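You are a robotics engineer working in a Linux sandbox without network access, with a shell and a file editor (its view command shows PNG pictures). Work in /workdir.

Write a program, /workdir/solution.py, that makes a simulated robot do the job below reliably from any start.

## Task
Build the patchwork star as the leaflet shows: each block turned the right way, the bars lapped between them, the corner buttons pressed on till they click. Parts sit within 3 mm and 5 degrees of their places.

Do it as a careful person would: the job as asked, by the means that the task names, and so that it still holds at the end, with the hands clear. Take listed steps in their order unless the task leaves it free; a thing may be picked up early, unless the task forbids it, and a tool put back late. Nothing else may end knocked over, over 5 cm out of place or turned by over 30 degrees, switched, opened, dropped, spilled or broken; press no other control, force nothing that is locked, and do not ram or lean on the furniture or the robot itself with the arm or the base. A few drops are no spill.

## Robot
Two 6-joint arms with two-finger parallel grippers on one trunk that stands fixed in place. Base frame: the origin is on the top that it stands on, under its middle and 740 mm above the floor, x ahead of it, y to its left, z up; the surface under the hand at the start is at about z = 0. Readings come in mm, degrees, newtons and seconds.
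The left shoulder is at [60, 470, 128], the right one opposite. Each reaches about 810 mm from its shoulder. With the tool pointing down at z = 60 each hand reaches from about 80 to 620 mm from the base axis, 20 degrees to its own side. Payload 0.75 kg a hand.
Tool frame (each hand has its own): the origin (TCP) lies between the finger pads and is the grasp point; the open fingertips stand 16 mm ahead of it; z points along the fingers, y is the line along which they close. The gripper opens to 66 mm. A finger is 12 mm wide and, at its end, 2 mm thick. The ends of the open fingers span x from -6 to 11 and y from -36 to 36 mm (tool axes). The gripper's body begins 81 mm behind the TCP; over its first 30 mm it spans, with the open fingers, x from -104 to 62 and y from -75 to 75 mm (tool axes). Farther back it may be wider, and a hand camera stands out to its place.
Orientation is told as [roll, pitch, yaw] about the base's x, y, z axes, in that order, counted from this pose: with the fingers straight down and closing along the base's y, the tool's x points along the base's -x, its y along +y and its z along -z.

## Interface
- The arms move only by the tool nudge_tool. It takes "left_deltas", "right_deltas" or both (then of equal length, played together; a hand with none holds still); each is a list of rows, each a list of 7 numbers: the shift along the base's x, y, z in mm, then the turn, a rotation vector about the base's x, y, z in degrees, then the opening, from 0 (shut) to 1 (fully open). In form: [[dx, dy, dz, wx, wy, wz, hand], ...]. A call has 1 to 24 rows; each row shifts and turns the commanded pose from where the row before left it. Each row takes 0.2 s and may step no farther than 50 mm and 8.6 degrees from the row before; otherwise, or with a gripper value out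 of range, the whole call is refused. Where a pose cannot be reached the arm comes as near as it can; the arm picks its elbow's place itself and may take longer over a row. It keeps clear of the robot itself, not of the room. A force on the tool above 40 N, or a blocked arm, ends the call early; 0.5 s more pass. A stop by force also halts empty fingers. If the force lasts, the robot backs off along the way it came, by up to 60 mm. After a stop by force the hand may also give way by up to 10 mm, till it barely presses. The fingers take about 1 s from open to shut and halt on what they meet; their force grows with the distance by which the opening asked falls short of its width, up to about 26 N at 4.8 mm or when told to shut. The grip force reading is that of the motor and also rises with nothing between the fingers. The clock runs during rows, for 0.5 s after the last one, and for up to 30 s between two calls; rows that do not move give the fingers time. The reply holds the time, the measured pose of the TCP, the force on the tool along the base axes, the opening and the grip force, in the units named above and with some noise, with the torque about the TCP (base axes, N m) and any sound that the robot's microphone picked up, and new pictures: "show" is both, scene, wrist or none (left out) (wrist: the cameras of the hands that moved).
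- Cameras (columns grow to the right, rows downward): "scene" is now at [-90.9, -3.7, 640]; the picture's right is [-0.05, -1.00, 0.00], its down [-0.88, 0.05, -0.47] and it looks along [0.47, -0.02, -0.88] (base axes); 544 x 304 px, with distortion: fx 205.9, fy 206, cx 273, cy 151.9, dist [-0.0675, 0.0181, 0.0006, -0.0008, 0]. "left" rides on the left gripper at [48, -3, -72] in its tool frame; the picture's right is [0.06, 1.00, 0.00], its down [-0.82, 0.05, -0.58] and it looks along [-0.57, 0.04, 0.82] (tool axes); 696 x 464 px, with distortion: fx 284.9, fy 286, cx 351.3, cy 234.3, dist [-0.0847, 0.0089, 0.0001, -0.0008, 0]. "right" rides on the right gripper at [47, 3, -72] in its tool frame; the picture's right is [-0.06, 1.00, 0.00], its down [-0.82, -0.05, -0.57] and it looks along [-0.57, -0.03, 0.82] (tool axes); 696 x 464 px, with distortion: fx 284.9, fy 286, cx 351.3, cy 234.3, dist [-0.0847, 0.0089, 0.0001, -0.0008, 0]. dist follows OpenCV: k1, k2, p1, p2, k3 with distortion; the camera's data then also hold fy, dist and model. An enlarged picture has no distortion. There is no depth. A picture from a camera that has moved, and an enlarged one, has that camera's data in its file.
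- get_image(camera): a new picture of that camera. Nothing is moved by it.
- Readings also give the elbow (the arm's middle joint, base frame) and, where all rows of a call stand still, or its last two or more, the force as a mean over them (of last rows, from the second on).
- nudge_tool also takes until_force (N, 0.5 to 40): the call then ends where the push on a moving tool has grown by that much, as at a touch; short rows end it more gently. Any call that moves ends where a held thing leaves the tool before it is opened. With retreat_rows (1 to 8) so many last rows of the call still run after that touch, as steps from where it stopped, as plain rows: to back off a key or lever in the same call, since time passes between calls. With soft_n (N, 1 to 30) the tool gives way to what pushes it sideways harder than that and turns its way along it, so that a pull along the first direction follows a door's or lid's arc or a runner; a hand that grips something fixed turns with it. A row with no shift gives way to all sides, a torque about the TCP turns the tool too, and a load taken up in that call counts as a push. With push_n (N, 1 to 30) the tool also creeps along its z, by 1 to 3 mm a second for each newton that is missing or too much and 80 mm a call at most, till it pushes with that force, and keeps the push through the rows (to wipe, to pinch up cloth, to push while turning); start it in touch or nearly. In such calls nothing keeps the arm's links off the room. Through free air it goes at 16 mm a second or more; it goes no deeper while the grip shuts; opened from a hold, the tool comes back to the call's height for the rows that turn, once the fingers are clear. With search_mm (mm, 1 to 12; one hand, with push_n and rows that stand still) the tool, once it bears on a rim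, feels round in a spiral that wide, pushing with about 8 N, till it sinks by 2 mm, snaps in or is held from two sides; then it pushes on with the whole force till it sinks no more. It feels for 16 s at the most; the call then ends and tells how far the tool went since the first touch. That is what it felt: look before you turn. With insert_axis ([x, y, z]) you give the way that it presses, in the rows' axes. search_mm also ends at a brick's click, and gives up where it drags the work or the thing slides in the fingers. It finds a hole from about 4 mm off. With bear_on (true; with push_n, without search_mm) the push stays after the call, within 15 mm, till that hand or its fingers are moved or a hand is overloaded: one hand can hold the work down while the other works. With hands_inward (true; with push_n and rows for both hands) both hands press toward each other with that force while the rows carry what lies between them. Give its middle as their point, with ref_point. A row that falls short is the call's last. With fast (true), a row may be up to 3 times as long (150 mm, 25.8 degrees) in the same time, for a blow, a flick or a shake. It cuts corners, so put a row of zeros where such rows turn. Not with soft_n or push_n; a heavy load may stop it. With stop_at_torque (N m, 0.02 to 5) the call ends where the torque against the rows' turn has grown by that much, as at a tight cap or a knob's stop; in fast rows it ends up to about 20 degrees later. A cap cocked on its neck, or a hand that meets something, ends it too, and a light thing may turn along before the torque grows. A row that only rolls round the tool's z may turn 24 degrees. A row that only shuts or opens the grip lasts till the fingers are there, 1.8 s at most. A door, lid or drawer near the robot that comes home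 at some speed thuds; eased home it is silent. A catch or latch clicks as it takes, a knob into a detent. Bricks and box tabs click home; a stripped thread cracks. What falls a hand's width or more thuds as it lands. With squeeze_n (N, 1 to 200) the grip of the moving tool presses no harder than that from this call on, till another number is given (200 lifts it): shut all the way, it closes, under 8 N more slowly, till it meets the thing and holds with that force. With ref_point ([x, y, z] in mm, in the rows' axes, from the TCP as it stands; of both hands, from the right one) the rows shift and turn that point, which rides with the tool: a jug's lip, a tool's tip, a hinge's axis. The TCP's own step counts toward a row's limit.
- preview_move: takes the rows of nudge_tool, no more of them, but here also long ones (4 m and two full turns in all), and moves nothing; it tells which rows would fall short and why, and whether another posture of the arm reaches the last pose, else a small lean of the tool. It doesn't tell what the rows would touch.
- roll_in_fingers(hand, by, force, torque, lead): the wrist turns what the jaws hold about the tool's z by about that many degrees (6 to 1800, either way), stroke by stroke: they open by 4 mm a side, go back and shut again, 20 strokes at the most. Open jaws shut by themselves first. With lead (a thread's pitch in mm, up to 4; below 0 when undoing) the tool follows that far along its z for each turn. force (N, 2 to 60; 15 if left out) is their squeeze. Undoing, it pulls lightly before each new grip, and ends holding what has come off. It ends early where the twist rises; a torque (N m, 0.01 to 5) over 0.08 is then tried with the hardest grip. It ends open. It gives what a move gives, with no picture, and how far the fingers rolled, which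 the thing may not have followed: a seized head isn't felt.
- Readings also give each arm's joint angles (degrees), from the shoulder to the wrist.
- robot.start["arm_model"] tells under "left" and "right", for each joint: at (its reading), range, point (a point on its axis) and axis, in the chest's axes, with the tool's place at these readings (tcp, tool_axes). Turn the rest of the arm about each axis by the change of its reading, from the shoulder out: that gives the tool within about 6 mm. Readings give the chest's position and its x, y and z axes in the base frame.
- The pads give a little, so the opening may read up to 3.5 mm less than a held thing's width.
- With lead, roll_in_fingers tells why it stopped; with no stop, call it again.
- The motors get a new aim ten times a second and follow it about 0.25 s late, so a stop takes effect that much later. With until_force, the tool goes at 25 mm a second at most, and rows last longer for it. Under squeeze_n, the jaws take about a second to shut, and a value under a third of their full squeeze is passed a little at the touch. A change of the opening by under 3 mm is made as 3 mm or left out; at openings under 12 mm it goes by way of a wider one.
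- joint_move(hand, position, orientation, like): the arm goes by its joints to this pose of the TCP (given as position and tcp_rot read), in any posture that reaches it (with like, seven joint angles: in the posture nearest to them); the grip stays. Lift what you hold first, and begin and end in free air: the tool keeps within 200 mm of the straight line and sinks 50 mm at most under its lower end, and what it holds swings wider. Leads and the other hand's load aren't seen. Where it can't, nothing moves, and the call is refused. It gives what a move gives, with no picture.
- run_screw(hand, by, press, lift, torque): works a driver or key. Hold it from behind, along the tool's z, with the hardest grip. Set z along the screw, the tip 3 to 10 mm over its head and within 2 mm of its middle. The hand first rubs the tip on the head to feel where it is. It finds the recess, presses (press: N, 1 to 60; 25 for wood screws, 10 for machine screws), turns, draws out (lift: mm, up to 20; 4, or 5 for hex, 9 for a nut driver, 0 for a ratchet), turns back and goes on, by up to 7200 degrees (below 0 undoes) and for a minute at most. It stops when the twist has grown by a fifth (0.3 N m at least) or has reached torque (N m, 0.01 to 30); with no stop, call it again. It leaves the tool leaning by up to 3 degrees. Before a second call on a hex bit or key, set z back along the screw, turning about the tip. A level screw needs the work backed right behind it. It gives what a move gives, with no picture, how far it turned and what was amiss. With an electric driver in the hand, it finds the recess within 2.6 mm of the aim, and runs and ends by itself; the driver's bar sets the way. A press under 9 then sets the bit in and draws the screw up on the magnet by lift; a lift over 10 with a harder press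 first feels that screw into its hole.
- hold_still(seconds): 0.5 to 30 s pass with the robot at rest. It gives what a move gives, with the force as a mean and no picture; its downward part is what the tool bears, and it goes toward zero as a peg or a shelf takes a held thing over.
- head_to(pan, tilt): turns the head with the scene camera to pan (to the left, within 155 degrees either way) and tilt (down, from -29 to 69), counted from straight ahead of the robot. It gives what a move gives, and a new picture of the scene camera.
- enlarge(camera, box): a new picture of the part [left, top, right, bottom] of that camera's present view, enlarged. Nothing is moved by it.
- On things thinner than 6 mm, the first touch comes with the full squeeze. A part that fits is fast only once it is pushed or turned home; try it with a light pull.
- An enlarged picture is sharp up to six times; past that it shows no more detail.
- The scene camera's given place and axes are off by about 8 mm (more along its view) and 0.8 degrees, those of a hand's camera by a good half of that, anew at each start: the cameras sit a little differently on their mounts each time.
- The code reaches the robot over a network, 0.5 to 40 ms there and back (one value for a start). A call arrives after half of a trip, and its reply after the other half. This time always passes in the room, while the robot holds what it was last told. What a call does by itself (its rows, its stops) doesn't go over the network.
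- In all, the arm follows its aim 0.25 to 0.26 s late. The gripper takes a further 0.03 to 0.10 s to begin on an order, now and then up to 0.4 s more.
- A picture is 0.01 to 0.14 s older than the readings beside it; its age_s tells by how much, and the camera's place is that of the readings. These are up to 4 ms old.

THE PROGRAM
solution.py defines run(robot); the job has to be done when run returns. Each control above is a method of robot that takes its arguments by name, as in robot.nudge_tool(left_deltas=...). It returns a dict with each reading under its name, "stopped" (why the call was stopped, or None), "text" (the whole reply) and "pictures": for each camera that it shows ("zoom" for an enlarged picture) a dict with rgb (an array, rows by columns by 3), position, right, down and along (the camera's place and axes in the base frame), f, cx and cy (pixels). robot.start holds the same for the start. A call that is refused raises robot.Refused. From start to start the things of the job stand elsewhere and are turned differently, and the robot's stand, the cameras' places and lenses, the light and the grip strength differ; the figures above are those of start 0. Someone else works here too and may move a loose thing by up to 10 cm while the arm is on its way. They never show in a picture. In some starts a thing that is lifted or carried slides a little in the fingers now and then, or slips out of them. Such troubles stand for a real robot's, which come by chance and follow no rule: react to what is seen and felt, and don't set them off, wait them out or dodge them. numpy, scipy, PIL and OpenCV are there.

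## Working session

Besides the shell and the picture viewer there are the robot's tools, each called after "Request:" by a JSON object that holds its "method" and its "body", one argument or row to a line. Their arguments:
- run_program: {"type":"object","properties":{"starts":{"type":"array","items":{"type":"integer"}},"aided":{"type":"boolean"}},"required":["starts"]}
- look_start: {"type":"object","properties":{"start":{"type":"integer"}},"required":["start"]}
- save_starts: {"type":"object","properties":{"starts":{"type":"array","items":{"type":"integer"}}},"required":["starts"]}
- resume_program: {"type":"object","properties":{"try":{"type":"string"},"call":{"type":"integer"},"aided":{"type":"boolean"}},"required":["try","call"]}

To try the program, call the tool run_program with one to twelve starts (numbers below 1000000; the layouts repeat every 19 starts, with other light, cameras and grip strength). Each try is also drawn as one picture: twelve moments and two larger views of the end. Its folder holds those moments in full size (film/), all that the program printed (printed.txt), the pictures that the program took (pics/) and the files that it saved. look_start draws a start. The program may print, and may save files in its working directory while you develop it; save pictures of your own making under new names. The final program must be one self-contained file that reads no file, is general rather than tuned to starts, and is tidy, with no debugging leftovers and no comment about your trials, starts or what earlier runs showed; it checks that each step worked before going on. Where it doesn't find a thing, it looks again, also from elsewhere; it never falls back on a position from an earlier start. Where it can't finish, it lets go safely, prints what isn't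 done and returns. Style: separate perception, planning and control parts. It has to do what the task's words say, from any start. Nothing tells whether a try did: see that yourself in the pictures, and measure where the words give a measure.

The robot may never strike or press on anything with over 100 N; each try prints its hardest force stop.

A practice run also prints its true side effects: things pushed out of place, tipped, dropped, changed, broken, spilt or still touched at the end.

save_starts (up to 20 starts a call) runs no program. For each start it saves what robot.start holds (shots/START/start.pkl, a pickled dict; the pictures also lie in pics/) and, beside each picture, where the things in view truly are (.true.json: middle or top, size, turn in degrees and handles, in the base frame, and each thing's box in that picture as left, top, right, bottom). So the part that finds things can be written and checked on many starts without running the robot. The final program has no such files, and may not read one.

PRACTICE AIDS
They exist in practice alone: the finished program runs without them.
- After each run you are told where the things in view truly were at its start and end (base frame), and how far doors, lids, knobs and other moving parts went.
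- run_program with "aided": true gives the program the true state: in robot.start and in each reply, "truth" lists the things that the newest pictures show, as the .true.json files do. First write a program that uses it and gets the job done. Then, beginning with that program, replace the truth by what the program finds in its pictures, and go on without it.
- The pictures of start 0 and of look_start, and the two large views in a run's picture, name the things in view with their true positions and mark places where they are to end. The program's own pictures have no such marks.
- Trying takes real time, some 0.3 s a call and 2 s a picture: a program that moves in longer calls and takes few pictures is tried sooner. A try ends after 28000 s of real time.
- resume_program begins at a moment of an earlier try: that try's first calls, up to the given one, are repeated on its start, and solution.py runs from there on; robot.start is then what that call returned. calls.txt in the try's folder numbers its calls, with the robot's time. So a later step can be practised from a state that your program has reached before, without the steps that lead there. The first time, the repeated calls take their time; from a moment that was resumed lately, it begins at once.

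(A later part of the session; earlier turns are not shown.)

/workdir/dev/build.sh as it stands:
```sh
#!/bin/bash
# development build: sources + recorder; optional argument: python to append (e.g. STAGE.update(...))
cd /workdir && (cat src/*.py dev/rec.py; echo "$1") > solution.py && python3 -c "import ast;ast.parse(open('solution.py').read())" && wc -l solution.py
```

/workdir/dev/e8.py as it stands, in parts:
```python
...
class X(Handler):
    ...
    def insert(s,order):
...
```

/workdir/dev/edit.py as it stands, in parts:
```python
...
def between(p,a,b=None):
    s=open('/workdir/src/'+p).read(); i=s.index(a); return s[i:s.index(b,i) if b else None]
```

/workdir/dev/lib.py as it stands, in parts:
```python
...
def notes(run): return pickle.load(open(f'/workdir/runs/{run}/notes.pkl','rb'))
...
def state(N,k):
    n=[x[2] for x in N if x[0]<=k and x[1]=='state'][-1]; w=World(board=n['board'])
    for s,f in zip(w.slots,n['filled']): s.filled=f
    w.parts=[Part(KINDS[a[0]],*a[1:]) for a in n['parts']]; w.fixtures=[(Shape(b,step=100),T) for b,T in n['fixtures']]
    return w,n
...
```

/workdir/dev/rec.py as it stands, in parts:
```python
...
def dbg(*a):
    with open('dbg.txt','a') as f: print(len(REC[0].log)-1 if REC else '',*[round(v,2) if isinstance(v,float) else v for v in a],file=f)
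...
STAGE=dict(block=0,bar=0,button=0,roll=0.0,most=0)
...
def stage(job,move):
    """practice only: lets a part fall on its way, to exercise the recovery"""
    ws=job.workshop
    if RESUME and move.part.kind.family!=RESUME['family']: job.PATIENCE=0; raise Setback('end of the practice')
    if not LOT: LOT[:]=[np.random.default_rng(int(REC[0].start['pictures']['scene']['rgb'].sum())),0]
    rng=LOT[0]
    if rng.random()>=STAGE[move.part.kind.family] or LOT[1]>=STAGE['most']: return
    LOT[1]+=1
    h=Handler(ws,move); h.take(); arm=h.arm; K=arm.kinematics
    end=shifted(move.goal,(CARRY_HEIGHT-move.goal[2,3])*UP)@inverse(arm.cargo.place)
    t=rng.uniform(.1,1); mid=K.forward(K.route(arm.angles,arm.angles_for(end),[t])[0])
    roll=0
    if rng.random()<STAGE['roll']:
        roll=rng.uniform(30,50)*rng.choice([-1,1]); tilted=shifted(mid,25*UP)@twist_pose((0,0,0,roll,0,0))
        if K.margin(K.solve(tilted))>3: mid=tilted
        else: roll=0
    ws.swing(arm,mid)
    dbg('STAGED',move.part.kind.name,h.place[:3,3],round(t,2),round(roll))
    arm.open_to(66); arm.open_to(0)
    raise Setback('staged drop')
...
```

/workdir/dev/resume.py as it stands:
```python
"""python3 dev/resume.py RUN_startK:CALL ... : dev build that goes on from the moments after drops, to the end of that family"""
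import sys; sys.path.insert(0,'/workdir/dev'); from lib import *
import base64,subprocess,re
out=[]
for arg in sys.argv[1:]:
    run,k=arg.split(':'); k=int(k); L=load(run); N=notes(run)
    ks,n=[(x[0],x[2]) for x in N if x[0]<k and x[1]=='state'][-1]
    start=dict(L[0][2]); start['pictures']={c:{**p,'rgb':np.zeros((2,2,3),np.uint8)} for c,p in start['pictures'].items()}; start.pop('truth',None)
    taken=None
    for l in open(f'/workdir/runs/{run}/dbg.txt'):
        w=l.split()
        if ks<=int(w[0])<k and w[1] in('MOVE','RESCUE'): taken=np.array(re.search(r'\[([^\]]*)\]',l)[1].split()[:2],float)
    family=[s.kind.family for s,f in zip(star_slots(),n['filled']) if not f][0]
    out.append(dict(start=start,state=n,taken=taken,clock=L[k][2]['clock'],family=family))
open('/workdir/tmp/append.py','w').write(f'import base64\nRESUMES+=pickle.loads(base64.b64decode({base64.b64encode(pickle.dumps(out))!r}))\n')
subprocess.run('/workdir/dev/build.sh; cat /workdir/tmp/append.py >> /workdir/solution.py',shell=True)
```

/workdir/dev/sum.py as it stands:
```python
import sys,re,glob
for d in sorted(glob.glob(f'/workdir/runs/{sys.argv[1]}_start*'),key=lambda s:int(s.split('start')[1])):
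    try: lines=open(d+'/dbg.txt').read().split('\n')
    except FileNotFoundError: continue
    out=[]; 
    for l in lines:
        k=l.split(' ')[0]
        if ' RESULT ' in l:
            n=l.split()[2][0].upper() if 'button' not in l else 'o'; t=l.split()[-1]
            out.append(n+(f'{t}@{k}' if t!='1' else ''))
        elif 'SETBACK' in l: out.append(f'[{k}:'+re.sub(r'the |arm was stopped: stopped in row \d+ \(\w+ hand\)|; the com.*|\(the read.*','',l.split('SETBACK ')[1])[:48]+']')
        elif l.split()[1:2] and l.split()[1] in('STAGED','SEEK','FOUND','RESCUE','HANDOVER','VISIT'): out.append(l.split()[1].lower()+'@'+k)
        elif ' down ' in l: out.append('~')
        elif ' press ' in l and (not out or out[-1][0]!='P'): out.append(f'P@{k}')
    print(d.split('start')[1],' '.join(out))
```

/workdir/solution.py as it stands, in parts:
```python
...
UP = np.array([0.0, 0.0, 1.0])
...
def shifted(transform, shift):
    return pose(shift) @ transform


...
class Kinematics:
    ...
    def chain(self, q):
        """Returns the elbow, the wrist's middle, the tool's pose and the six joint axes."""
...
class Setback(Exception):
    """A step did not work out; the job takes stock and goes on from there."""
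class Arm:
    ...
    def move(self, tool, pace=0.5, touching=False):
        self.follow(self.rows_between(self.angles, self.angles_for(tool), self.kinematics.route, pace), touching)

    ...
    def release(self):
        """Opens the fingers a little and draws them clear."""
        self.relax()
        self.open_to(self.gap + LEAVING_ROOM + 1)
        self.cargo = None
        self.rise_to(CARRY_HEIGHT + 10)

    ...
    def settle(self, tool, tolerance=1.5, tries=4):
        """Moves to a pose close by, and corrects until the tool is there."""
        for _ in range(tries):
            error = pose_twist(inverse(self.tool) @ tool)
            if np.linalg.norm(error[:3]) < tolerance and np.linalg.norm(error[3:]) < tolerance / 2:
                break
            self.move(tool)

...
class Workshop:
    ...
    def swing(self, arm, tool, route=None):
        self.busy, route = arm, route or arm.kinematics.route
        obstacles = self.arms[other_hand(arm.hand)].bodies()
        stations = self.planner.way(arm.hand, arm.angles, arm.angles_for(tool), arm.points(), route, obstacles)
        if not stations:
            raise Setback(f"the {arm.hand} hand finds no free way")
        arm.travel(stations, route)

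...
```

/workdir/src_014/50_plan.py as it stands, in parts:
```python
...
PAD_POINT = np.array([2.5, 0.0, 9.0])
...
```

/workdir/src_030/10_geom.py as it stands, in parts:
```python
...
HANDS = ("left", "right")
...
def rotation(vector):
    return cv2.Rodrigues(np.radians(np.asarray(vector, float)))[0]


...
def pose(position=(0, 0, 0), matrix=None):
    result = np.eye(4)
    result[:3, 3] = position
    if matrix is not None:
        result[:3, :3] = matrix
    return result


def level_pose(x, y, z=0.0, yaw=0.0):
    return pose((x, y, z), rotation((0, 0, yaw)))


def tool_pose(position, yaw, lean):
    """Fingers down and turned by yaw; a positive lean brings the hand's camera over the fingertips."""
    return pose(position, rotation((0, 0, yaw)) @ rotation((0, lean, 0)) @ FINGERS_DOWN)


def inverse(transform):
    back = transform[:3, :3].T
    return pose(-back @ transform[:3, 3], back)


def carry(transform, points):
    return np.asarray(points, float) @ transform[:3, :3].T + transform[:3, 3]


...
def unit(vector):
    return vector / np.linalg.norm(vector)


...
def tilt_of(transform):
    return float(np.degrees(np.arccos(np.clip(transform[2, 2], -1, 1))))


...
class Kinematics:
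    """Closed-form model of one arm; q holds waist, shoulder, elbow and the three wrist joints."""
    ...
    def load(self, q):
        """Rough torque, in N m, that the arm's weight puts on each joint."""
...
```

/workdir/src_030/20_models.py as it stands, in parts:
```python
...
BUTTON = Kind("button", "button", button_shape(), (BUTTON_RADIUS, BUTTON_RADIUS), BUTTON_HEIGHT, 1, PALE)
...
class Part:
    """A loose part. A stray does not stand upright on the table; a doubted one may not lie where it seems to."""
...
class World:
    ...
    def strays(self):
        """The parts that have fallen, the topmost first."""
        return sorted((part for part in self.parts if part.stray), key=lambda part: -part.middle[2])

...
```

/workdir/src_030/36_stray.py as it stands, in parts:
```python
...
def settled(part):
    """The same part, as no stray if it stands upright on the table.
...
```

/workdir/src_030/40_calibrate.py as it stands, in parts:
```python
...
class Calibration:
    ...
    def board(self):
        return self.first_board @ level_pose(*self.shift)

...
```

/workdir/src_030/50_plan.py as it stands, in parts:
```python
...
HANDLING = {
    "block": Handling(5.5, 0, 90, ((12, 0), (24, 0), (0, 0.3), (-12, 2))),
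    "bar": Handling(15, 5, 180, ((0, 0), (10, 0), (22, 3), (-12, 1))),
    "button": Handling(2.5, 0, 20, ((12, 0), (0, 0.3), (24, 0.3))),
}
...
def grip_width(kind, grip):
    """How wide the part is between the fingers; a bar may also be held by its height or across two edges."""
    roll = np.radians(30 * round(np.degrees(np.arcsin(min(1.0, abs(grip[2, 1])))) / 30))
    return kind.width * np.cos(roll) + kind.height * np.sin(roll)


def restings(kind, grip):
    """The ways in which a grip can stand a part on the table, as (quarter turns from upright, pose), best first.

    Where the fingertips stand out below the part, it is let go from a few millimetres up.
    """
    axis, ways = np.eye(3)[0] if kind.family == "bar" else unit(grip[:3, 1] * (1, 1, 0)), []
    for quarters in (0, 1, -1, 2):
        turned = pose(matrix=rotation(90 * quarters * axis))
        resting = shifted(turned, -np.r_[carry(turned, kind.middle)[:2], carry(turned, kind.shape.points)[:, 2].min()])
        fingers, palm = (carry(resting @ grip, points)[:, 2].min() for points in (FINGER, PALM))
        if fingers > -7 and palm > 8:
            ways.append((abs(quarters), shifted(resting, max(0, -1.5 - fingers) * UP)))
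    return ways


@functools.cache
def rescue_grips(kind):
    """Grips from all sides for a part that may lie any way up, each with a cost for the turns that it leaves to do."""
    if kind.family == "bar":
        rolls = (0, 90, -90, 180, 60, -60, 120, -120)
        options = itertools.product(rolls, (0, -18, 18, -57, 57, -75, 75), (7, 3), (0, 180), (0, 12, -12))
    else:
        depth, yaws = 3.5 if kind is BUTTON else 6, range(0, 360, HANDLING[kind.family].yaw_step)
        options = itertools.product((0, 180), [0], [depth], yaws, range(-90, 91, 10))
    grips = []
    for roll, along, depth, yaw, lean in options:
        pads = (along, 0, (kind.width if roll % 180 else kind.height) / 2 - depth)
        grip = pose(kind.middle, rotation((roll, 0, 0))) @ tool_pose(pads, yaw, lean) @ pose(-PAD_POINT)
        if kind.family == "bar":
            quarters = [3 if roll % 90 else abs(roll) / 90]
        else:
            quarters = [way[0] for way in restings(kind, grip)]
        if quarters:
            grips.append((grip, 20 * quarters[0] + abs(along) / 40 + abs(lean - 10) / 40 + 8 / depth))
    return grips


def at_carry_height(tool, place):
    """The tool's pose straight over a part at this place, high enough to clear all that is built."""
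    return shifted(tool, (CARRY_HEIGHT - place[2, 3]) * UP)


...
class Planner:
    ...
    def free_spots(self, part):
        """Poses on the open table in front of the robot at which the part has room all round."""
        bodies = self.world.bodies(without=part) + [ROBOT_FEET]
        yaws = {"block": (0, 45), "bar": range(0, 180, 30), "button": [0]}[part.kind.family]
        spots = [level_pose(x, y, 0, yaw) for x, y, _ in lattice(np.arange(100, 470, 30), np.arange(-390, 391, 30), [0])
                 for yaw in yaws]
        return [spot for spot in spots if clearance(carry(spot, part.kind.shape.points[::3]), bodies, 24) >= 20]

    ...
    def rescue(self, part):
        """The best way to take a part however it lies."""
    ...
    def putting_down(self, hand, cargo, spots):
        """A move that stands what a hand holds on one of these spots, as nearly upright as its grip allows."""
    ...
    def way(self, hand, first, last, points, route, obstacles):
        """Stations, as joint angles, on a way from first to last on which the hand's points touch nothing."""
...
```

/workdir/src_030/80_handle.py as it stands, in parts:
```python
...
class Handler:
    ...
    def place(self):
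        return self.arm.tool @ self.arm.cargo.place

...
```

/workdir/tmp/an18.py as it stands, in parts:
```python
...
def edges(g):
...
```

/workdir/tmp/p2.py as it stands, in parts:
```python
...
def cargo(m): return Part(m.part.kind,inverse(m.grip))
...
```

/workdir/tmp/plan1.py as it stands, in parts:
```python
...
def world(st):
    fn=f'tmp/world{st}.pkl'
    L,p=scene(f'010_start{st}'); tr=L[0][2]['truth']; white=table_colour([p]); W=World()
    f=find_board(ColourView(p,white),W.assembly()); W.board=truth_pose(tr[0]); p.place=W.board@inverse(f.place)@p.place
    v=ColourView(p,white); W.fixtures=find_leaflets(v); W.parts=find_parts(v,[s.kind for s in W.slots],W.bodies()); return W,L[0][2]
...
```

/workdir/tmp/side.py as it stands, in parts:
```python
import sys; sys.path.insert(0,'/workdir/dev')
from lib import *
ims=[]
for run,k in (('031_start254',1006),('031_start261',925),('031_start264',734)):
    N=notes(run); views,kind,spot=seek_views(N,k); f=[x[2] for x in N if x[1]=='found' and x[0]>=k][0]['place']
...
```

```bash
cd /workdir; cat > tmp/e.py <<'E'
import sys; sys.path.insert(0,'/workdir/dev'); from edit import *
sub('50_plan.py',
('''    """How wide the part is between the fingers; a bar may also be held by its height or across two edges."""''',
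 '''    """How wide the part is between the fingers; a fallen one may also be held by its height or across two edges."""'''),
('''    axis, ways = np.eye(3)[0] if kind.family == "bar" else unit(grip[:3, 1] * (1, 1, 0)), []
''','''    closing = np.eye(3)[1] if abs(grip[2, 1]) > 0.7 else unit(grip[:3, 1] * (1, 1, 0))
    axis, ways = np.eye(3)[0] if kind.family == "bar" else closing, []
'''),
('''        options = itertools.product(rolls, (0, -18, 18, -57, 57, -75, 75), (7, 3), (0, 180), (0, 12, -12))
''','''        options = [*itertools.product(rolls, [0], (0, -18, 18, -57, 57, -75, 75), (7, 3), (0, 180), (0, 12, -12))]
'''),
('''        options = itertools.product((0, 180), [0], [depth], yaws, range(-90, 91, 10))
    grips = []
    for roll, along, depth, yaw, lean in options:
        pads = (along, 0, (kind.width if roll % 180 else kind.height) / 2 - depth)
        grip = pose(kind.middle, rotation((roll, 0, 0))) @ tool_pose(pads, yaw, lean) @ pose(-PAD_POINT)
''','''        options = [*itertools.product((0, 180), [0], [0], [depth], yaws, range(-90, 91, 10))]
    by_faces, grips = [*itertools.product([0], (90, -90), [0], (6, 4), (90, -90), (0, 12, 24))], []
    for roll, pitch, along, depth, yaw, lean in options + by_faces * (kind is BUTTON):
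        pads = (along, 0, (kind.width if (roll + pitch) % 180 else kind.height) / 2 - depth)
        grip = pose(kind.middle, rotation((roll, pitch, 0))) @ tool_pose(pads, yaw, lean) @ pose(-PAD_POINT)
'''),
('''closing = np.eye(3)[1] if''','''across = np.eye(3)[1] if'''),('''else closing, []''','''else across, []'''))
E
python3 tmp/e.py; cat > tmp/face.py <<'E'
import sys; sys.path.insert(0,'/workdir/dev'); from lib import *
for run,k in (('031_start254',1006),('031_start261',925),('031_start264',734)):
    L=load(run); N=notes(run); K={h:Kinematics(L[0][2],h) for h in HANDS}; del L
    w,n=state(N,k); part=w.strays()[0]; P=Planner(w,K); m=P.rescue(part)
    print(run,m.hand,round(m.cost,1),m.room,carry(part.place@m.grip,PAD_POINT),(part.place@m.grip)[:3,2],grip_width(BUTTON,m.grip))
    w.parts.remove(part); cargo=Part(BUTTON,inverse(m.grip)); t=time.time()
    d=P.putting_down(m.hand,cargo,P.free_spots(cargo)); print('  put',d.goal[:3,3],tilt_of(d.goal),d.cost,(d.goal@m.grip)[:3,2],time.time()-t)
    s=P.rescue(settled(Part(BUTTON,d.goal))); print('  next',s.hand,s.cost,[x[0] for x in restings(BUTTON,s.grip)])
E
python3 tmp/face.py; grep -n "def rotation" -A4 src/10_geom.py; for k in 254 261 264; do grep -E "STAGED|staged" runs/031_start$k/dbg.txt | tail -2; done
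```

```text
031_start254 left 25.5 14.0 [391.47  28.8   48.44] [ 0.22 -0.04 -0.98] 14.000000000000002
  put [185.05  -4.95  12.  ] 90.0 8.554958068087368 [-0.15  0.15 -0.98] 4.728208780288696
  next left 7.701214401725597 [0, 1]
031_start261 right 29.3 14.0 [484.88 -57.6   50.21] [ 0.19  0.12 -0.97] 14.000000000000002
  put [194.95   4.95  12.  ] 90.0 9.502871953007176 [-0.15  0.15 -0.98] 5.5731165409088135
  next right 8.938572265577395 [0, 1]
031_start264 left 27.7 14.0 [383.43 128.87  49.67] [ 0.09 -0.01 -1.  ] 14.000000000000002
  put [224.95  -4.95  12.  ] 90.0 9.937405650692098 [ 0.  0. -1.] 5.179847717285156
  next left 9.124393583093362 [0, 1]
10:def rotation(vector):
11-    return cv2.Rodrigues(np.radians(np.asarray(vector, float)))[0]
12-
13-
14:def rotation_vector(matrix):
15-    return Rotation.from_matrix(matrix).as_rotvec(degrees=True)
16-
17-
18-def pose(position=(0, 0, 0), matrix=None):
979 STAGED button [433.75  16.95  98.92] 0.62 42
981 SETBACK staged drop
900 STAGED button [499.93 -68.93  72.56] 0.96 0
902 SETBACK staged drop
695 STAGED button [381.05 102.87 100.06] 0.58 32
697 SETBACK staged drop
```

```bash
cd /workdir; python3 dev/resume.py 031_start254:981 031_start261:902 031_start264:697
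```

```text
2535 solution.py
```

Request:
{"method": "resume_program", "body": {
  "try": "031_start264",
  "call": 697
}}

```text
start 264: the program ran to its end; ended at 1442 s after 203 calls; force stops 0; side effects: none; picture: runs/032_start264/film.png
truly, at the start (base frame, mm): patchwork board middle [401.0, 45.0, 25.0], turned -91.0 degrees; patchwork block middle [216.0, 241.0, 9.0], turned -100.0 degrees; patchwork block middle [401.0, 351.0, 9.0], turned 7.0 degrees; patchwork block middle [498.0, 463.0, 9.0], turned 76.0 degrees; patchwork block middle [281.0, 438.0, 9.0], turned -35.0 degrees; patchwork block middle [482.0, 220.0, 9.0], turned -166.0 degrees; patchwork block middle [204.0, 343.0, 9.0], turned -119.0 degrees; patchwork block middle [361.0, 270.0, 9.0], turned -162.0 degrees; patchwork block middle [365.0, 469.0, 9.0], turned -93.0 degrees; patchwork block middle [500.0, 348.0, 9.0], turned -4.0 degrees; light bar middle [343.0, -119.0, 14.0], turned -1.0 degrees; light bar middle [367.0, -168.0, 14.0], turned -4.0 degrees; light bar middle [376.0, -213.0, 14.0], turned 1.0 degrees; dark bar middle [397.0, -264.0, 14.0], turned 1.0 degrees; dark bar middle [358.0, -308.0, 14.0], turned 2.0 degrees; dark bar middle [386.0, -353.0, 14.0], turned 2.0 degrees
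truly, at the end (base frame, mm): patchwork board middle [401.0, 45.0, 25.0], turned -91.0 degrees; patchwork block middle [401.0, 45.0, 21.0], turned 89.0 degrees; patchwork block middle [330.0, 46.0, 21.0], turned 89.0 degrees; patchwork block middle [402.0, 116.0, 21.0], turned -1.0 degrees; patchwork block middle [399.0, -26.0, 21.0], turned 179.0 degrees; patchwork block middle [472.0, 44.0, 21.0], turned -91.0 degrees; patchwork block middle [473.0, 115.0, 21.0], turned 89.0 degrees; patchwork block middle [331.0, 117.0, 21.0], turned 179.0 degrees; patchwork block middle [329.0, -25.0, 21.0], turned -91.0 degrees; patchwork block middle [471.0, -27.0, 21.0], turned -1.0 degrees; light bar middle [365.0, 45.0, 26.0], turned 89.0 degrees; light bar middle [294.0, 47.0, 26.0], turned 89.0 degrees; light bar middle [436.0, 44.0, 26.0], turned -91.0 degrees; dark bar middle [401.0, 80.0, 26.0], turned 179.0 degrees; dark bar middle [402.0, 151.0, 26.0], turned -1.0 degrees; dark bar middle [399.0, -61.0, 26.0], turned 179.0 degrees
The star is finished.
real time 509
```

```bash
cd /workdir; grep -vE "try|board|sink|tap|bear|hover|look|ready" runs/032_start264/dbg.txt | head -70; python3 dev/sum.py 032
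```

```text
19 SEEK button [339.22  -8.45] 50.0
25 SEEK button [367.3  129.23] 150.0
31 FOUND True [383.66 129.16  41.28] 86
31 SURVEY 3 3
31 RESCUE left button [383.66 129.16  41.28] cost 27.71 room 14.0 pad [8. 0. 7.] dir [-1.  0. -0.]
38 at part [-0.39 -0.11  0.13  0.11 -0.07  0.24] [ 0.9 -1.6  0.4]
39 gripped 12.2 [ 1.3 -2.2  1.5]
41   held 0.82 [-0.53 -0.03  0.31 -0.16 -0.03 -0.  ]
46 PUT 172 (array([185.05, -25.05,  12.  ]), 90, np.float64(8.598484412052148))
48   held 0.89 [ 0.82 -0.08 -0.07 -0.01 -0.02  0.  ]
50 down [-1.07 -0.07  0.35  0.25 -0.01  0.13] [-0.1  0.1  5.6]
73 SEEK button [189.73 -29.13] 50.0
79 FOUND True [190.31 -29.54  12.56] 85
79 SURVEY 3 3
79 RESCUE right button [190.31 -29.54  12.56] cost 7.15 room 14.0 pad [ 0.   0.  10.5] dir [-0.5   0.   -0.87]
87 at part [-1.15  1.09 -0.37  0.05 -0.13 -0.01] [ 1.3  3.4 -1.9]
88 gripped 22.3 [1.5 1.2 0.1]
90   held 0.99 [ 0.07  1.16 -0.49  0.39 -0.01  0.03]
95 PUT 133 (array([190. , -30. ,  -0.5]), 0, np.float64(0.8054242655554393))
98   held 1.0 [-0.17 -0.01  0.3   0.    0.02  0.  ]
100 down [-1.99  0.78  0.26  0.12  0.56  0.12] [-0.7 -3.1  7.9]
112 SURVEY 3 3
112 MOVE right button [189.02 -27.51] [ 106.5 -106.5] lean 12 reach 473
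117 at part [-0.36 -0.37 -0.83  0.06  0.09  0.11] [-0.3 -0.1  1.2]
118 gripped 22.1 [ 0.8 -1.2  4.6]
120   held 0.8 [ 1.1  -0.53  0.22 -0.01 -0.    0.01]
123   held 0.88 [ 0.02  0.03  0.15 -0.02  0.01  0.  ]
126   held 0.92 [-0.    0.    0.01 -0.02  0.01  0.  ]
133 RESULT button [ 106.5 -106.5] tries 1
137 CHECK 0.92 [-0.27  0.35  0.81 -1.01 -0.5  -0.  ]
137 MOVE left button [238.32  63.17] [-106.5  106.5] lean 12 reach 550
146 at part [ 0.6   0.04  0.06  0.06 -0.16  0.21] [ 0.2  1.9 -0.2]
147 gripped 22.3 [0.  2.  0.2]
149   held 0.91 [-0.17 -0.06 -0.74  0.01  0.07 -0.03]
152   held 0.93 [-0.12 -0.01 -0.16 -0.    0.08 -0.  ]
155   held 0.93 [-0.04 -0.02 -0.06 -0.01  0.09  0.  ]
161 RESULT button [-106.5  106.5] tries 1
165 CHECK 0.9 [-0.    0.11 -0.35 -0.38 -0.03 -0.  ]
165 MOVE right button [160.19  31.4 ] [106.5 106.5] lean 12 reach 605
173 at part [ 0.78  0.75 -1.68 -0.01  0.04  0.  ] [-1.4  0.6 -1.3]
174 gripped 22.6 [-0.6 -0.1  0.1]
176   held 0.77 [ 0.75  0.05 -0.56  0.05  0.05  0.  ]
179   held 0.98 [0.02 0.   0.14 0.02 0.03 0.  ]
182   held 0.97 [-0.01  0.01  0.03  0.01  0.03  0.  ]
189 RESULT button [106.5 106.5] tries 1
193 CHECK 0.9 [-0.17  0.41  0.47 -0.61  0.28 -0.  ]
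203 colours yellow block 64 1.0
203 colours teal block 64 0.83
203 colours red block 64 0.8
203 colours teal block 64 0.8
203 colours red block 64 0.81
203 colours teal block 64 0.97
203 colours red block 64 0.94
203 colours teal block 64 0.94
203 colours red block 64 0.88
203 colours light bar 20 1.0
203 colours light bar 20 1.0
203 colours light bar 20 1.0
203 colours dark bar 28 1.0
203 colours dark bar 27 0.96
203 colours dark bar 28 1.0
203 colours dark bar 26 1.0
203 colours button 12 1.0
203 colours button 12 1.0
203 colours button 12 1.0
203 colours button 12 1.0
264 seek@19 seek@25 found@31 rescue@31 ~ seek@73 found@79 rescue@79 ~ o o o
```

View /workdir/runs/032_start264/film.png

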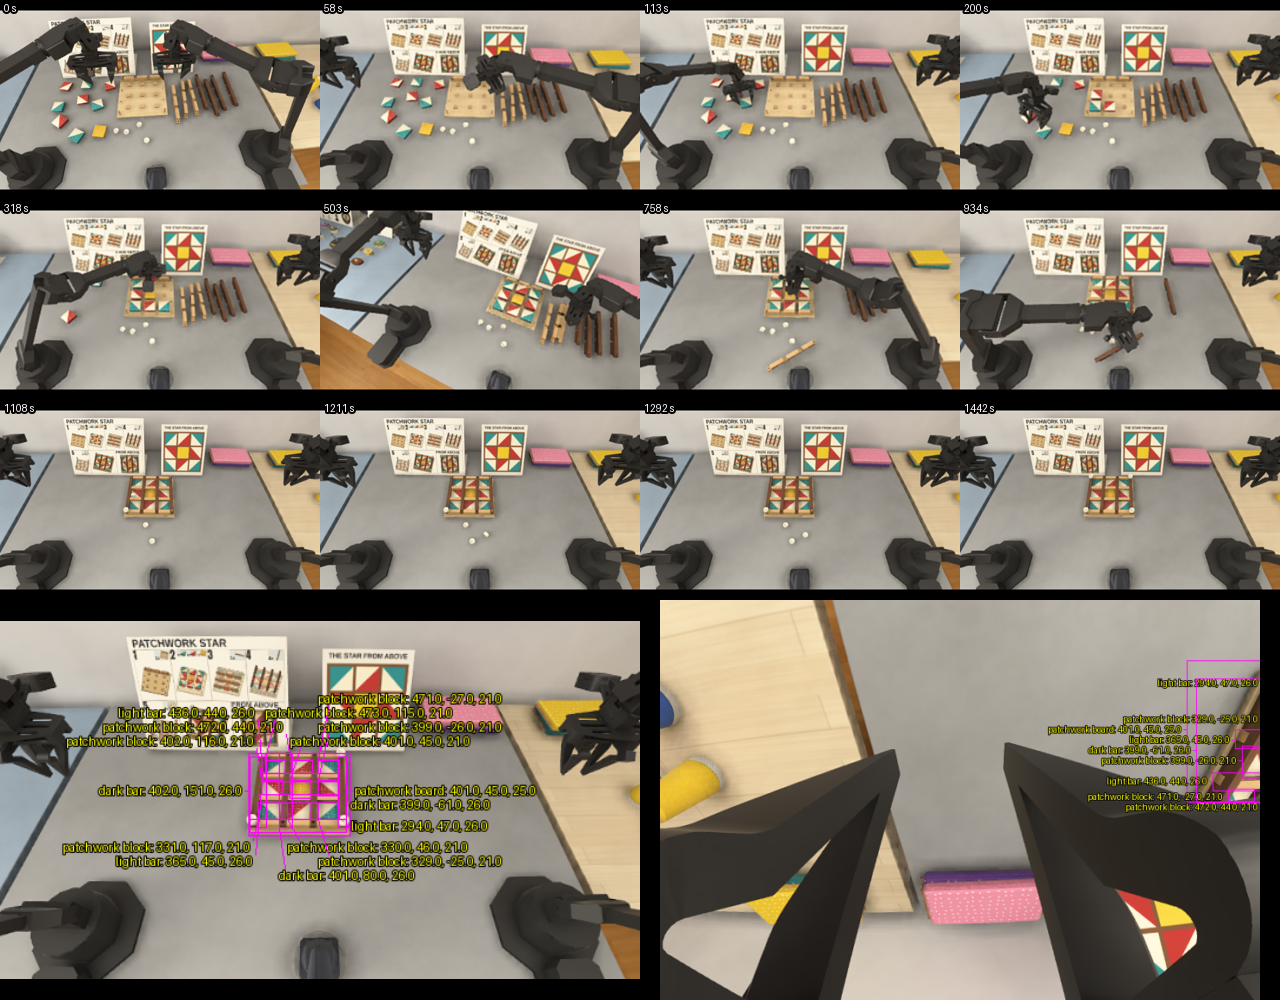

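```bash
cd /workdir; cat > tmp/pocket.py <<'E'
import sys; sys.path.insert(0,'/workdir/dev'); from lib import *
run='031_start264'; L=load(run); N=notes(run); K={h:Kinematics(L[0][2],h) for h in HANDS}; del L
w,n=state(N,734); w.parts=[]; P=Planner(w,K)
def test(local):
    part=settled(Part(BUTTON,w.board@local)); w.parts=[part]; m=P.rescue(part); return '  - ' if m is None else '%4.0f'%m.cost
for name,turn,z in(('upright',(0,0,0),30),('upside',(180,0,0),44)):
  print(name)
  for y in (0,6,10,13,15):
    print(y,[test(pose((x,y,z),rotation(turn))) for x in (0,6,10,13,15)],flush=True)
print('beside the board, flat')
for side in (0,90,180,270):
    print(side,[test(level_pose(0,0,0,side)@pose((122+d,a,0))) for d,a in((12,0),(14,0),(18,0),(12,90),(18,90))],flush=True)
E
time python3 tmp/pocket.py; python3 - <<'E'
import re,glob,numpy as np
rows=[]
for f in sorted(glob.glob('/workdir/runs/0[23]*/dbg.txt')):
    prev=None
    for l in open(f):
        if 'STAGED button' in l: prev=1
        if prev and 'FOUND' in l:
            p=re.search(r'\[([^\]]*)\]',l)[1].split(); t=int(l.split()[-1]); rows.append((float(p[2]),t)); prev=None
r=np.array(rows); print(len(r))
for nm,z in(('table',r[:,0]<20),('pocket',(r[:,0]>20)&(r[:,0]<45)),('higher',r[:,0]>=45)):
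    print(nm,np.histogram(r[z,1],[0,12,60,120,168,181])[0])
E
```

```text
upright
0 ['   7', '   7', '   7', '   7', '   7']
6 ['   7', '  11', '  11', '  11', '  11']
10 ['   7', '  11', '  - ', '  - ', '  - ']
13 ['   7', '  11', '  - ', '  - ', '  - ']
15 ['  10', '  12', '  - ', '  - ', '  - ']
upside
0 ['  29', '  32', '  32', '  32', '  36']
6 ['  29', '  32', '  32', '  32', '  37']
10 ['  29', '  32', '  - ', '  - ', '  - ']
13 ['  29', '  36', '  - ', '  - ', '  - ']
15 ['  29', '  51', '  - ', '  - ', '  - ']
beside the board, flat
0 ['   7', '   7', '   7', '   7', '   7']
90 ['  - ', '  - ', '  - ', '  - ', '  - ']
180 ['   7', '   7', '   7', '   8', '   7']
270 ['   7', '   7', '   7', '   7', '   7']
33
table [ 7  0 10  1  5]
pocket [3 0 3 0 0]
higher [2 2 0 0 0]
real	0m47.216s
user	0m47.102s
sys	0m0.222s
```

```bash
cd /workdir; rm -rf src_032; cp -r src src_032; cat > tmp/e.py <<'E'
import sys; sys.path.insert(0,'/workdir/dev'); from edit import *
old=between('50_plan.py','@functools.cache\ndef rescue_grips','def at_carry_height')
new='''def grip_options(kind):
    """(roll, pitch, shift along the part, depth of the pads, yaw, lean) of the grips for a fallen part."""
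    if kind.family == "bar":
        rolls = (0, 90, -90, 180, 60, -60, 120, -120)
        return itertools.product(rolls, [0], (0, -18, 18, -57, 57, -75, 75), (7, 3), (0, 180), (0, 12, -12))
    yaws, leans = range(0, 360, HANDLING[kind.family].yaw_step), range(-90, 91, 10)
    if kind.family == "block":
        return itertools.product((0, 180), [0], [0], [6], yaws, leans)
    by_rim = itertools.product((0, 180), [0], [0], [3.5], yaws, leans)
    by_brim = itertools.product((0, 180), [0], [0], (-2.5, -3.2, -4), yaws, [0])
    by_faces = itertools.product([0], (90, -90), [0], (6, 4), (90, -90), (0, 12, 24))
    return itertools.chain(by_rim, by_faces, by_brim)


@functools.cache
def rescue_grips(kind):
    """Grips from all sides for a part that may lie any way up; shallow ones and turns left to do cost more."""
    grips = []
    for roll, pitch, along, depth, yaw, lean in grip_options(kind):
        pads = (along, 0, (kind.width if (roll + pitch) % 180 else kind.height) / 2 - depth)
        grip = pose(kind.middle, rotation((roll, pitch, 0))) @ tool_pose(pads, yaw, lean) @ pose(-PAD_POINT)
        if kind.family == "bar":
            quarters = [3 if roll % 90 else abs(roll) / 90]
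        else:
            quarters = [way[0] for way in restings(kind, grip)]
        if quarters:
            shallowness = max(8 / depth, -20 * depth)
            grips.append((grip, 20 * quarters[0] + abs(along) / 40 + abs(lean - 10) / 40 + shallowness))
    return grips


'''
sub('50_plan.py',(old,new))
sub('/workdir/dev/rec.py',('''    end=shifted(move.goal''','''    if STAGE.get('corner'):
        c=rng.choice([-14.3,14.3],2)+71*rng.integers(-1,2,2)*(1,1); spot=ws.world.board@pose((*c,39.5))
        spot=pose(spot[:3,3],move.goal[:3,:3]); over=lambda z:shifted(spot,z*UP)@inverse(arm.cargo.place)
        try: ws.swing(arm,over(35))
        except Setback: spot=pose(carry(ws.world.board,(14.3,-14.3,39.5)),move.goal[:3,:3]); ws.swing(arm,over(35))
        arm.settle(over(1),1); dbg('STAGED button',c,h.place[:3,3]); arm.release()
        raise Setback('staged drop')
    end=shifted(move.goal'''))
E
python3 tmp/e.py; python3 tmp/pocket.py; python3 tmp/face.py; sed -i "s#subprocess.run('/workdir/dev/build.sh;#import os\nsubprocess.run('/workdir/dev/build.sh \"\$EXTRA\";#" dev/resume.py; tail -3 dev/resume.py; EXTRA="STAGE.update(button=1,most=3,corner=1)" python3 dev/resume.py 031_start264:697; tail -c 300000 solution.py | grep -n "^STAGE.update"
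```

```text
upright
0 ['   7', '   7', '   7', '   7', '   7']
6 ['   7', '  11', '  11', '  11', '  11']
10 ['   7', '  11', '  74', '  74', '  74']
13 ['   7', '  11', '  74', '  74', '  75']
15 ['  10', '  12', '  74', '  75', '  75']
upside
0 ['  29', '  32', '  32', '  32', '  36']
6 ['  29', '  32', '  32', '  32', '  37']
10 ['  29', '  32', ' 114', ' 114', ' 114']
13 ['  29', '  36', ' 114', ' 114', ' 115']
15 ['  29', '  51', ' 114', ' 115', ' 115']
beside the board, flat
0 ['   7', '   7', '   7', '   7', '   7']
90 ['  - ', '  - ', '  - ', '  - ', '  - ']
180 ['   7', '   7', '   7', '   8', '   7']
270 ['   7', '   7', '   7', '   7', '   7']
031_start254 left 25.5 14.0 [391.47  28.8   48.44] [ 0.22 -0.04 -0.98] 14.000000000000002
  put [185.05  -4.95  12.  ] 90.0 8.554958068087368 [-0.15  0.15 -0.98] 4.561259031295776
  next left 7.701214401725597 [0, 1]
031_start261 right 29.3 14.0 [484.88 -57.6   50.21] [ 0.19  0.12 -0.97] 14.000000000000002
  put [194.95   4.95  12.  ] 90.0 9.502871953007176 [-0.15  0.15 -0.98] 5.389634847640991
  next right 8.938572265577395 [0, 1]
031_start264 left 27.7 14.0 [383.43 128.87  49.67] [ 0.09 -0.01 -1.  ] 14.000000000000002
  put [224.95  -4.95  12.  ] 90.0 9.937405650692098 [ 0.  0. -1.] 5.013625383377075
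  next left 9.124393583093362 [0, 1]
open('/workdir/tmp/append.py','w').write(f'import base64\nRESUMES+=pickle.loads(base64.b64decode({base64.b64encode(pickle.dumps(out))!r}))\n')
import os
subprocess.run('/workdir/dev/build.sh "$EXTRA"; cat /workdir/tmp/append.py >> /workdir/solution.py',shell=True)
2551 solution.py
2551:STAGE.update(button=1,most=3,corner=1)
```

Request:
{"method": "resume_program", "body": {
  "try": "031_start264",
  "call": 697
}}

```text
start 264: the program ran to its end; ended at 1782 s after 406 calls; force stops 0; side effects: none; picture: runs/033_start264/film.png
truly, at the start (base frame, mm): patchwork board middle [401.0, 45.0, 25.0], turned -91.0 degrees; patchwork block middle [216.0, 241.0, 9.0], turned -100.0 degrees; patchwork block middle [401.0, 351.0, 9.0], turned 7.0 degrees; patchwork block middle [498.0, 463.0, 9.0], turned 76.0 degrees; patchwork block middle [281.0, 438.0, 9.0], turned -35.0 degrees; patchwork block middle [482.0, 220.0, 9.0], turned -166.0 degrees; patchwork block middle [204.0, 343.0, 9.0], turned -119.0 degrees; patchwork block middle [361.0, 270.0, 9.0], turned -162.0 degrees; patchwork block middle [365.0, 469.0, 9.0], turned -93.0 degrees; patchwork block middle [500.0, 348.0, 9.0], turned -4.0 degrees; light bar middle [343.0, -119.0, 14.0], turned -1.0 degrees; light bar middle [367.0, -168.0, 14.0], turned -4.0 degrees; light bar middle [376.0, -213.0, 14.0], turned 1.0 degrees; dark bar middle [397.0, -264.0, 14.0], turned 1.0 degrees; dark bar middle [358.0, -308.0, 14.0], turned 2.0 degrees; dark bar middle [386.0, -353.0, 14.0], turned 2.0 degrees
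truly, at the end (base frame, mm): patchwork board middle [401.0, 45.0, 25.0], turned -91.0 degrees; patchwork block middle [401.0, 45.0, 21.0], turned 89.0 degrees; patchwork block middle [330.0, 46.0, 21.0], turned 89.0 degrees; patchwork block middle [402.0, 116.0, 21.0], turned -1.0 degrees; patchwork block middle [399.0, -26.0, 21.0], turned 179.0 degrees; patchwork block middle [472.0, 44.0, 21.0], turned -91.0 degrees; patchwork block middle [473.0, 115.0, 21.0], turned 89.0 degrees; patchwork block middle [331.0, 117.0, 21.0], turned 179.0 degrees; patchwork block middle [329.0, -25.0, 21.0], turned -91.0 degrees; patchwork block middle [471.0, -27.0, 21.0], turned -1.0 degrees; light bar middle [365.0, 45.0, 26.0], turned 89.0 degrees; light bar middle [294.0, 47.0, 26.0], turned 89.0 degrees; light bar middle [436.0, 45.0, 26.0], turned -91.0 degrees; dark bar middle [401.0, 80.0, 26.0], turned 179.0 degrees; dark bar middle [403.0, 151.0, 26.0], turned -1.0 degrees; dark bar middle [399.0, -61.0, 26.0], turned 179.0 degrees
Setback: the left arm was stopped: stopped in row 4 (left hand): the held thing left the tool; the commanded pose is now the measured one.
Setback: staged drop.
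Setback: staged drop.
Setback: staged drop.
Setback: the button can't be gripped.
The star is finished.
real time 881
```

```bash
cd /workdir; grep -vE "try|board|sink|tap|bear|look|ready|colours|SURVEY" runs/033_start264/dbg.txt | cut -c1-150 | head -110; python3 dev/sum.py 033
```

```text
19 SEEK button [339.61  -8.31] 50.0
24 SEEK button [367.3  129.23] 150.0
30 FOUND True [383.75 129.2   41.34] 87
30 RESCUE left button [383.75 129.2   41.34] cost 27.62 room 14.0 pad [8. 0. 7.] dir [-1.  0. -0.]
33 hover 0.92 1.0 [-0.54  0.47  0.62 -0.1   2.31 -0.01]
36 hover 0.78 1.0 [ 0.47 -0.01 -0.07 -0.05 -0.08 -0.  ]
38 at part [ 0.18  0.79  0.37 -0.03  0.17  0.25] [-2.4  3.9  0.3]
39 gripped 12.2 [-2.   1.6 -0.1]
41   held 0.83 [ 0.22 -0.8   1.09 -0.42 -0.01  0.  ]
46 PUT 172 (array([185.05, -25.05,  12.  ]), 90, np.float64(8.601105571885027))
48   held 0.87 [-0.31  0.04 -0.02  0.01 -0.01 -0.  ]
49 SETBACK the left arm was stopped: stopped in row 4 (left hand): the held thing left the tool; the commanded pose is now the measured one
69 SEEK button [107.55  17.84] 50.0
73 FOUND False [107.35  18.07   7.  ] 0
73 MOVE left button [238.51  63.07] [-106.5  106.5] lean 12 reach 551
75 hover 0.96 1.0 [ 0.05  0.02 -0.45  0.01  0.02  0.  ]
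77 hover 0.97 0.79 [ 0.11 -0.09  0.44 -0.01  0.06 -0.  ]
78 at part [ 0.2   0.08 -0.03  0.01 -0.16 -0.2 ] [-0.4 -0.6  1.6]
79 gripped 22.3 [ 0.  -1.7  6. ]
81   held 0.93 [-1.19 -0.08  0.16  0.    0.1   0.02]
84 STAGED button [-56.7 -85.3] [317.63 103.66  39.8 ]
87 SETBACK staged drop
106 SEEK button [339.38  -8.64] 50.0
111 SEEK button [319.42 106.31] 150.0
117 FOUND True [316.9  104.35  36.91] 1
117 RESCUE left button [316.9  104.35  36.91] cost 72.01 room 14.0 pad [ 0.   0.  17.2] dir [ 0.  0. -1.]
119 hover 0.89 1.0 [-0.19 -0.53 -0.1   0.12  0.32 -0.  ]
121 hover 0.93 0.88 [-0.23  0.92  0.01  0.56  0.37  0.  ]
122 at part [ 0.26 -0.74 -0.16  0.21  0.32  0.1 ] [ 0.2 -1.1  0.7]
123 gripped 22.3 [-0.2 -1.3  5.9]
125   held 0.82 [ 0.46 -0.78 -0.26  0.03  0.04  0.13]
130 PUT 160 (array([220. ,   0. ,  -0.5]), 0, np.float64(0.7600285095325603))
132   held 0.93 [ 0.06 -0.01  0.07  0.04  0.01  0.  ]
134 down [ 0.91  0.4  -0.11 -0.   -0.45 -0.06] [-0.4  0.4  7.7]
146 MOVE right button [220.42  -0.78] [ 106.5 -106.5] lean 12 reach 472
148 hover 0.74 0.96 [-0.28  0.35  1.67 -0.05  0.01  0.  ]
151 hover 0.9 0.92 [ 0.32 -0.01 -1.68 -0.01  0.05  0.  ]
152 at part [ 0.31  0.05 -1.39  0.18 -0.01 -0.34] [0.5 0.1 1.3]
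153 gripped 22.8 [ 0.3 -1.7  5. ]
155   held 0.8 [-0.13 -0.03  0.23 -0.01  0.07  0.03]
159 STAGED button [-14.3  85.3] [387.42  32.17  39.84]
162 SETBACK staged drop
182 SEEK button [409.03  34.24] 50.0
187 FOUND True [387.73  32.5   36.44] 0
187 RESCUE left button [387.73  32.5   36.44] cost 90.2 room 14.0 pad [ 0.  0. 18.] dir [ 0.  0. -1.]
190 hover 0.9 0.96 [-0.11 -0.08 -0.2   0.33 -0.53  0.  ]
192 hover 0.92 0.88 [ 0.05 -0.05  0.29 -0.22  0.07 -0.  ]
194 at part [ 0.05  0.58  0.49 -0.16  0.29  0.06] [ 3.9 -4.9  0.1]
195 gripped 22.1 [ 0.4 -1.4 -0.8]
197   held 0.91 [-0.36  1.93 -0.11 -0.09 -0.02 -0.02]
202 PUT 155 (array([220. ,   0. ,  -0.5]), 0, np.float64(0.7545730478291606))
205   held 0.89 [ 0.2  -0.37 -1.07 -0.06  0.03  0.  ]
207 down [-1.33  0.27 -1.12  0.13  0.07 -0.1 ] [ 0.1  0.7 11.5]
220 MOVE right button [221.81   0.39] [ 106.5 -106.5] lean 24 reach 473
223 hover 0.91 1.0 [-0.26 -0.24 -0.5  -0.02  0.    0.  ]
225 hover 0.99 0.17 [-0.05 -0.11  0.25  0.    0.   -4.51]
228 at part [-0.86  0.96 -0.28 -0.12 -0.18 -0.06] [ 0.9  3.2 -1.2]
229 gripped 22.8 [0.  2.8 1.5]
231   held 0.94 [ 1.35  0.14  0.06  0.    0.   -0.02]
234 STAGED button [14.3 14.3] [415.31  31.68  41.25]
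237 SETBACK staged drop
257 SEEK button [438.7   33.48] 50.0
263 FOUND True [415.52  31.11  36.64] 1
263 SETBACK the button can't be gripped
282 SEEK button [438.2   33.95] 50.0
287 FOUND True [415.77  30.81  36.68] 2
287 RESCUE left button [415.77  30.81  36.68] cost 77.24 room 14.0 pad [ 0.   0.  17.2] dir [ 0.  0. -1.]
290 hover 0.91 1.0 [-0.05 -0.08  0.6  -0.33  0.64 -0.  ]
292 hover 0.91 0.79 [ 0.19 -0.04 -0.6   0.09  0.41 -0.  ]
293 at part [-0.75 -0.    0.29  0.04 -0.12  0.22] [ 0.7 -0.2  1.2]
294 gripped 22.3 [-2.5  3.2  1.3]
296   held 0.97 [-0.13  0.76 -0.27  0.17  0.08 -0.08]
301 PUT 154 (array([220. ,   0. ,  -0.5]), 0, np.float64(0.7603737567836588))
303   held 0.88 [-0.04 -0.03  0.15  0.15  0.06 -0.  ]
305 down [ 1.53  0.98  0.53  0.   -0.42  0.08] [-0.1  1.7  9.6]
317 MOVE right button [221.6   -0.84] [ 106.5 -106.5] lean 0 reach 473
319 hover 0.88 0.79 [-0.31  0.39  1.36 -0.05 -0.02 -0.  ]
321 hover 0.92 0.83 [ 0.26 -0.36 -1.47 -0.06 -0.05  0.  ]
323 at part [ 0.3   0.83 -0.24 -0.25  0.14 -0.05] [ 0.2  1.3 -0.7]
324 gripped 22.8 [-0.3 -0.7  0.6]
326   held 0.75 [ 0.54  0.67 -0.17 -0.02  0.02  0.01]
328   held 0.81 [-0.02  0.01  0.08 -0.04 -0.01  0.  ]
333   held 0.81 [ 0.02 -0.02 -0.07 -0.04  0.   -0.  ]
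337 RESULT button [ 106.5 -106.5] tries 1
341 CHECK 0.8 [-0.01  0.04  0.99 -0.7   0.57 -0.  ]
341 MOVE left button [160.18  31.31] [-106.5  106.5] lean 12 reach 550
344 hover 0.88 0.96 [0.04 0.35 0.09 0.02 0.05 0.  ]
346 hover 0.89 1.0 [ 0.58 -0.16 -0.07  0.05 -0.01 -0.  ]
348 at part [ 0.06 -0.09 -0.27  0.15 -0.11 -0.09] [ 1.  -3.6 -0.7]
349 gripped 22.1 [ 0.5 -3.9  0.4]
351   held 0.84 [-0.05 -0.2  -0.27  0.05 -0.05 -0.03]
353   held 0.91 [ 0.01  0.01 -0.03  0.05 -0.06 -0.  ]
356   held 0.92 [ 0.   -0.    0.06  0.06 -0.06 -0.  ]
365 RESULT button [-106.5  106.5] tries 1
369 CHECK 0.9 [ 0.04 -0.2  -0.36  0.34  0.57 -0.  ]
369 MOVE right button [107.41  17.56] [106.5 106.5] lean 12 reach 605
372 hover 0.65 0.75 [ 0.54 -0.15  1.23  0.01  0.01  0.  ]
374 hover 0.9 0.83 [-0.07 -0.11 -1.27  0.03 -0.02  0.  ]
375 at part [-0.76 -0.11  0.03 -0.05 -0.   -0.08] [1.2 0.8 0.7]
376 gripped 22.3 [-0.6 -1.7  5. ]
378   held 0.8 [-0.21  0.1   0.48  0.04  0.   -0.  ]
381   held 0.92 [ 0.09 -0.    0.24  0.01  0.01 -0.  ]
385   held 0.94 [-0.    0.01  0.    0.02 -0.   -0.  ]
392 RESULT button [106.5 106.5] tries 1
396 CHECK 0.92 [ 0.13  0.14 -0.42 -0.18  0.95  0.  ]
264 seek@19 seek@24 found@30 rescue@30 [49:left : held thing left tool] seek@69 found@73 staged@84 [87:staged drop] seek@106 seek@111 found@117 rescue@117 ~ staged@159 [162:staged drop] seek@182 found@187 rescue@187 ~ staged@234 [237:staged drop] seek@257 found@263 [263:button can't be gripped] seek@282 found@287 rescue@287 ~ o o o
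```

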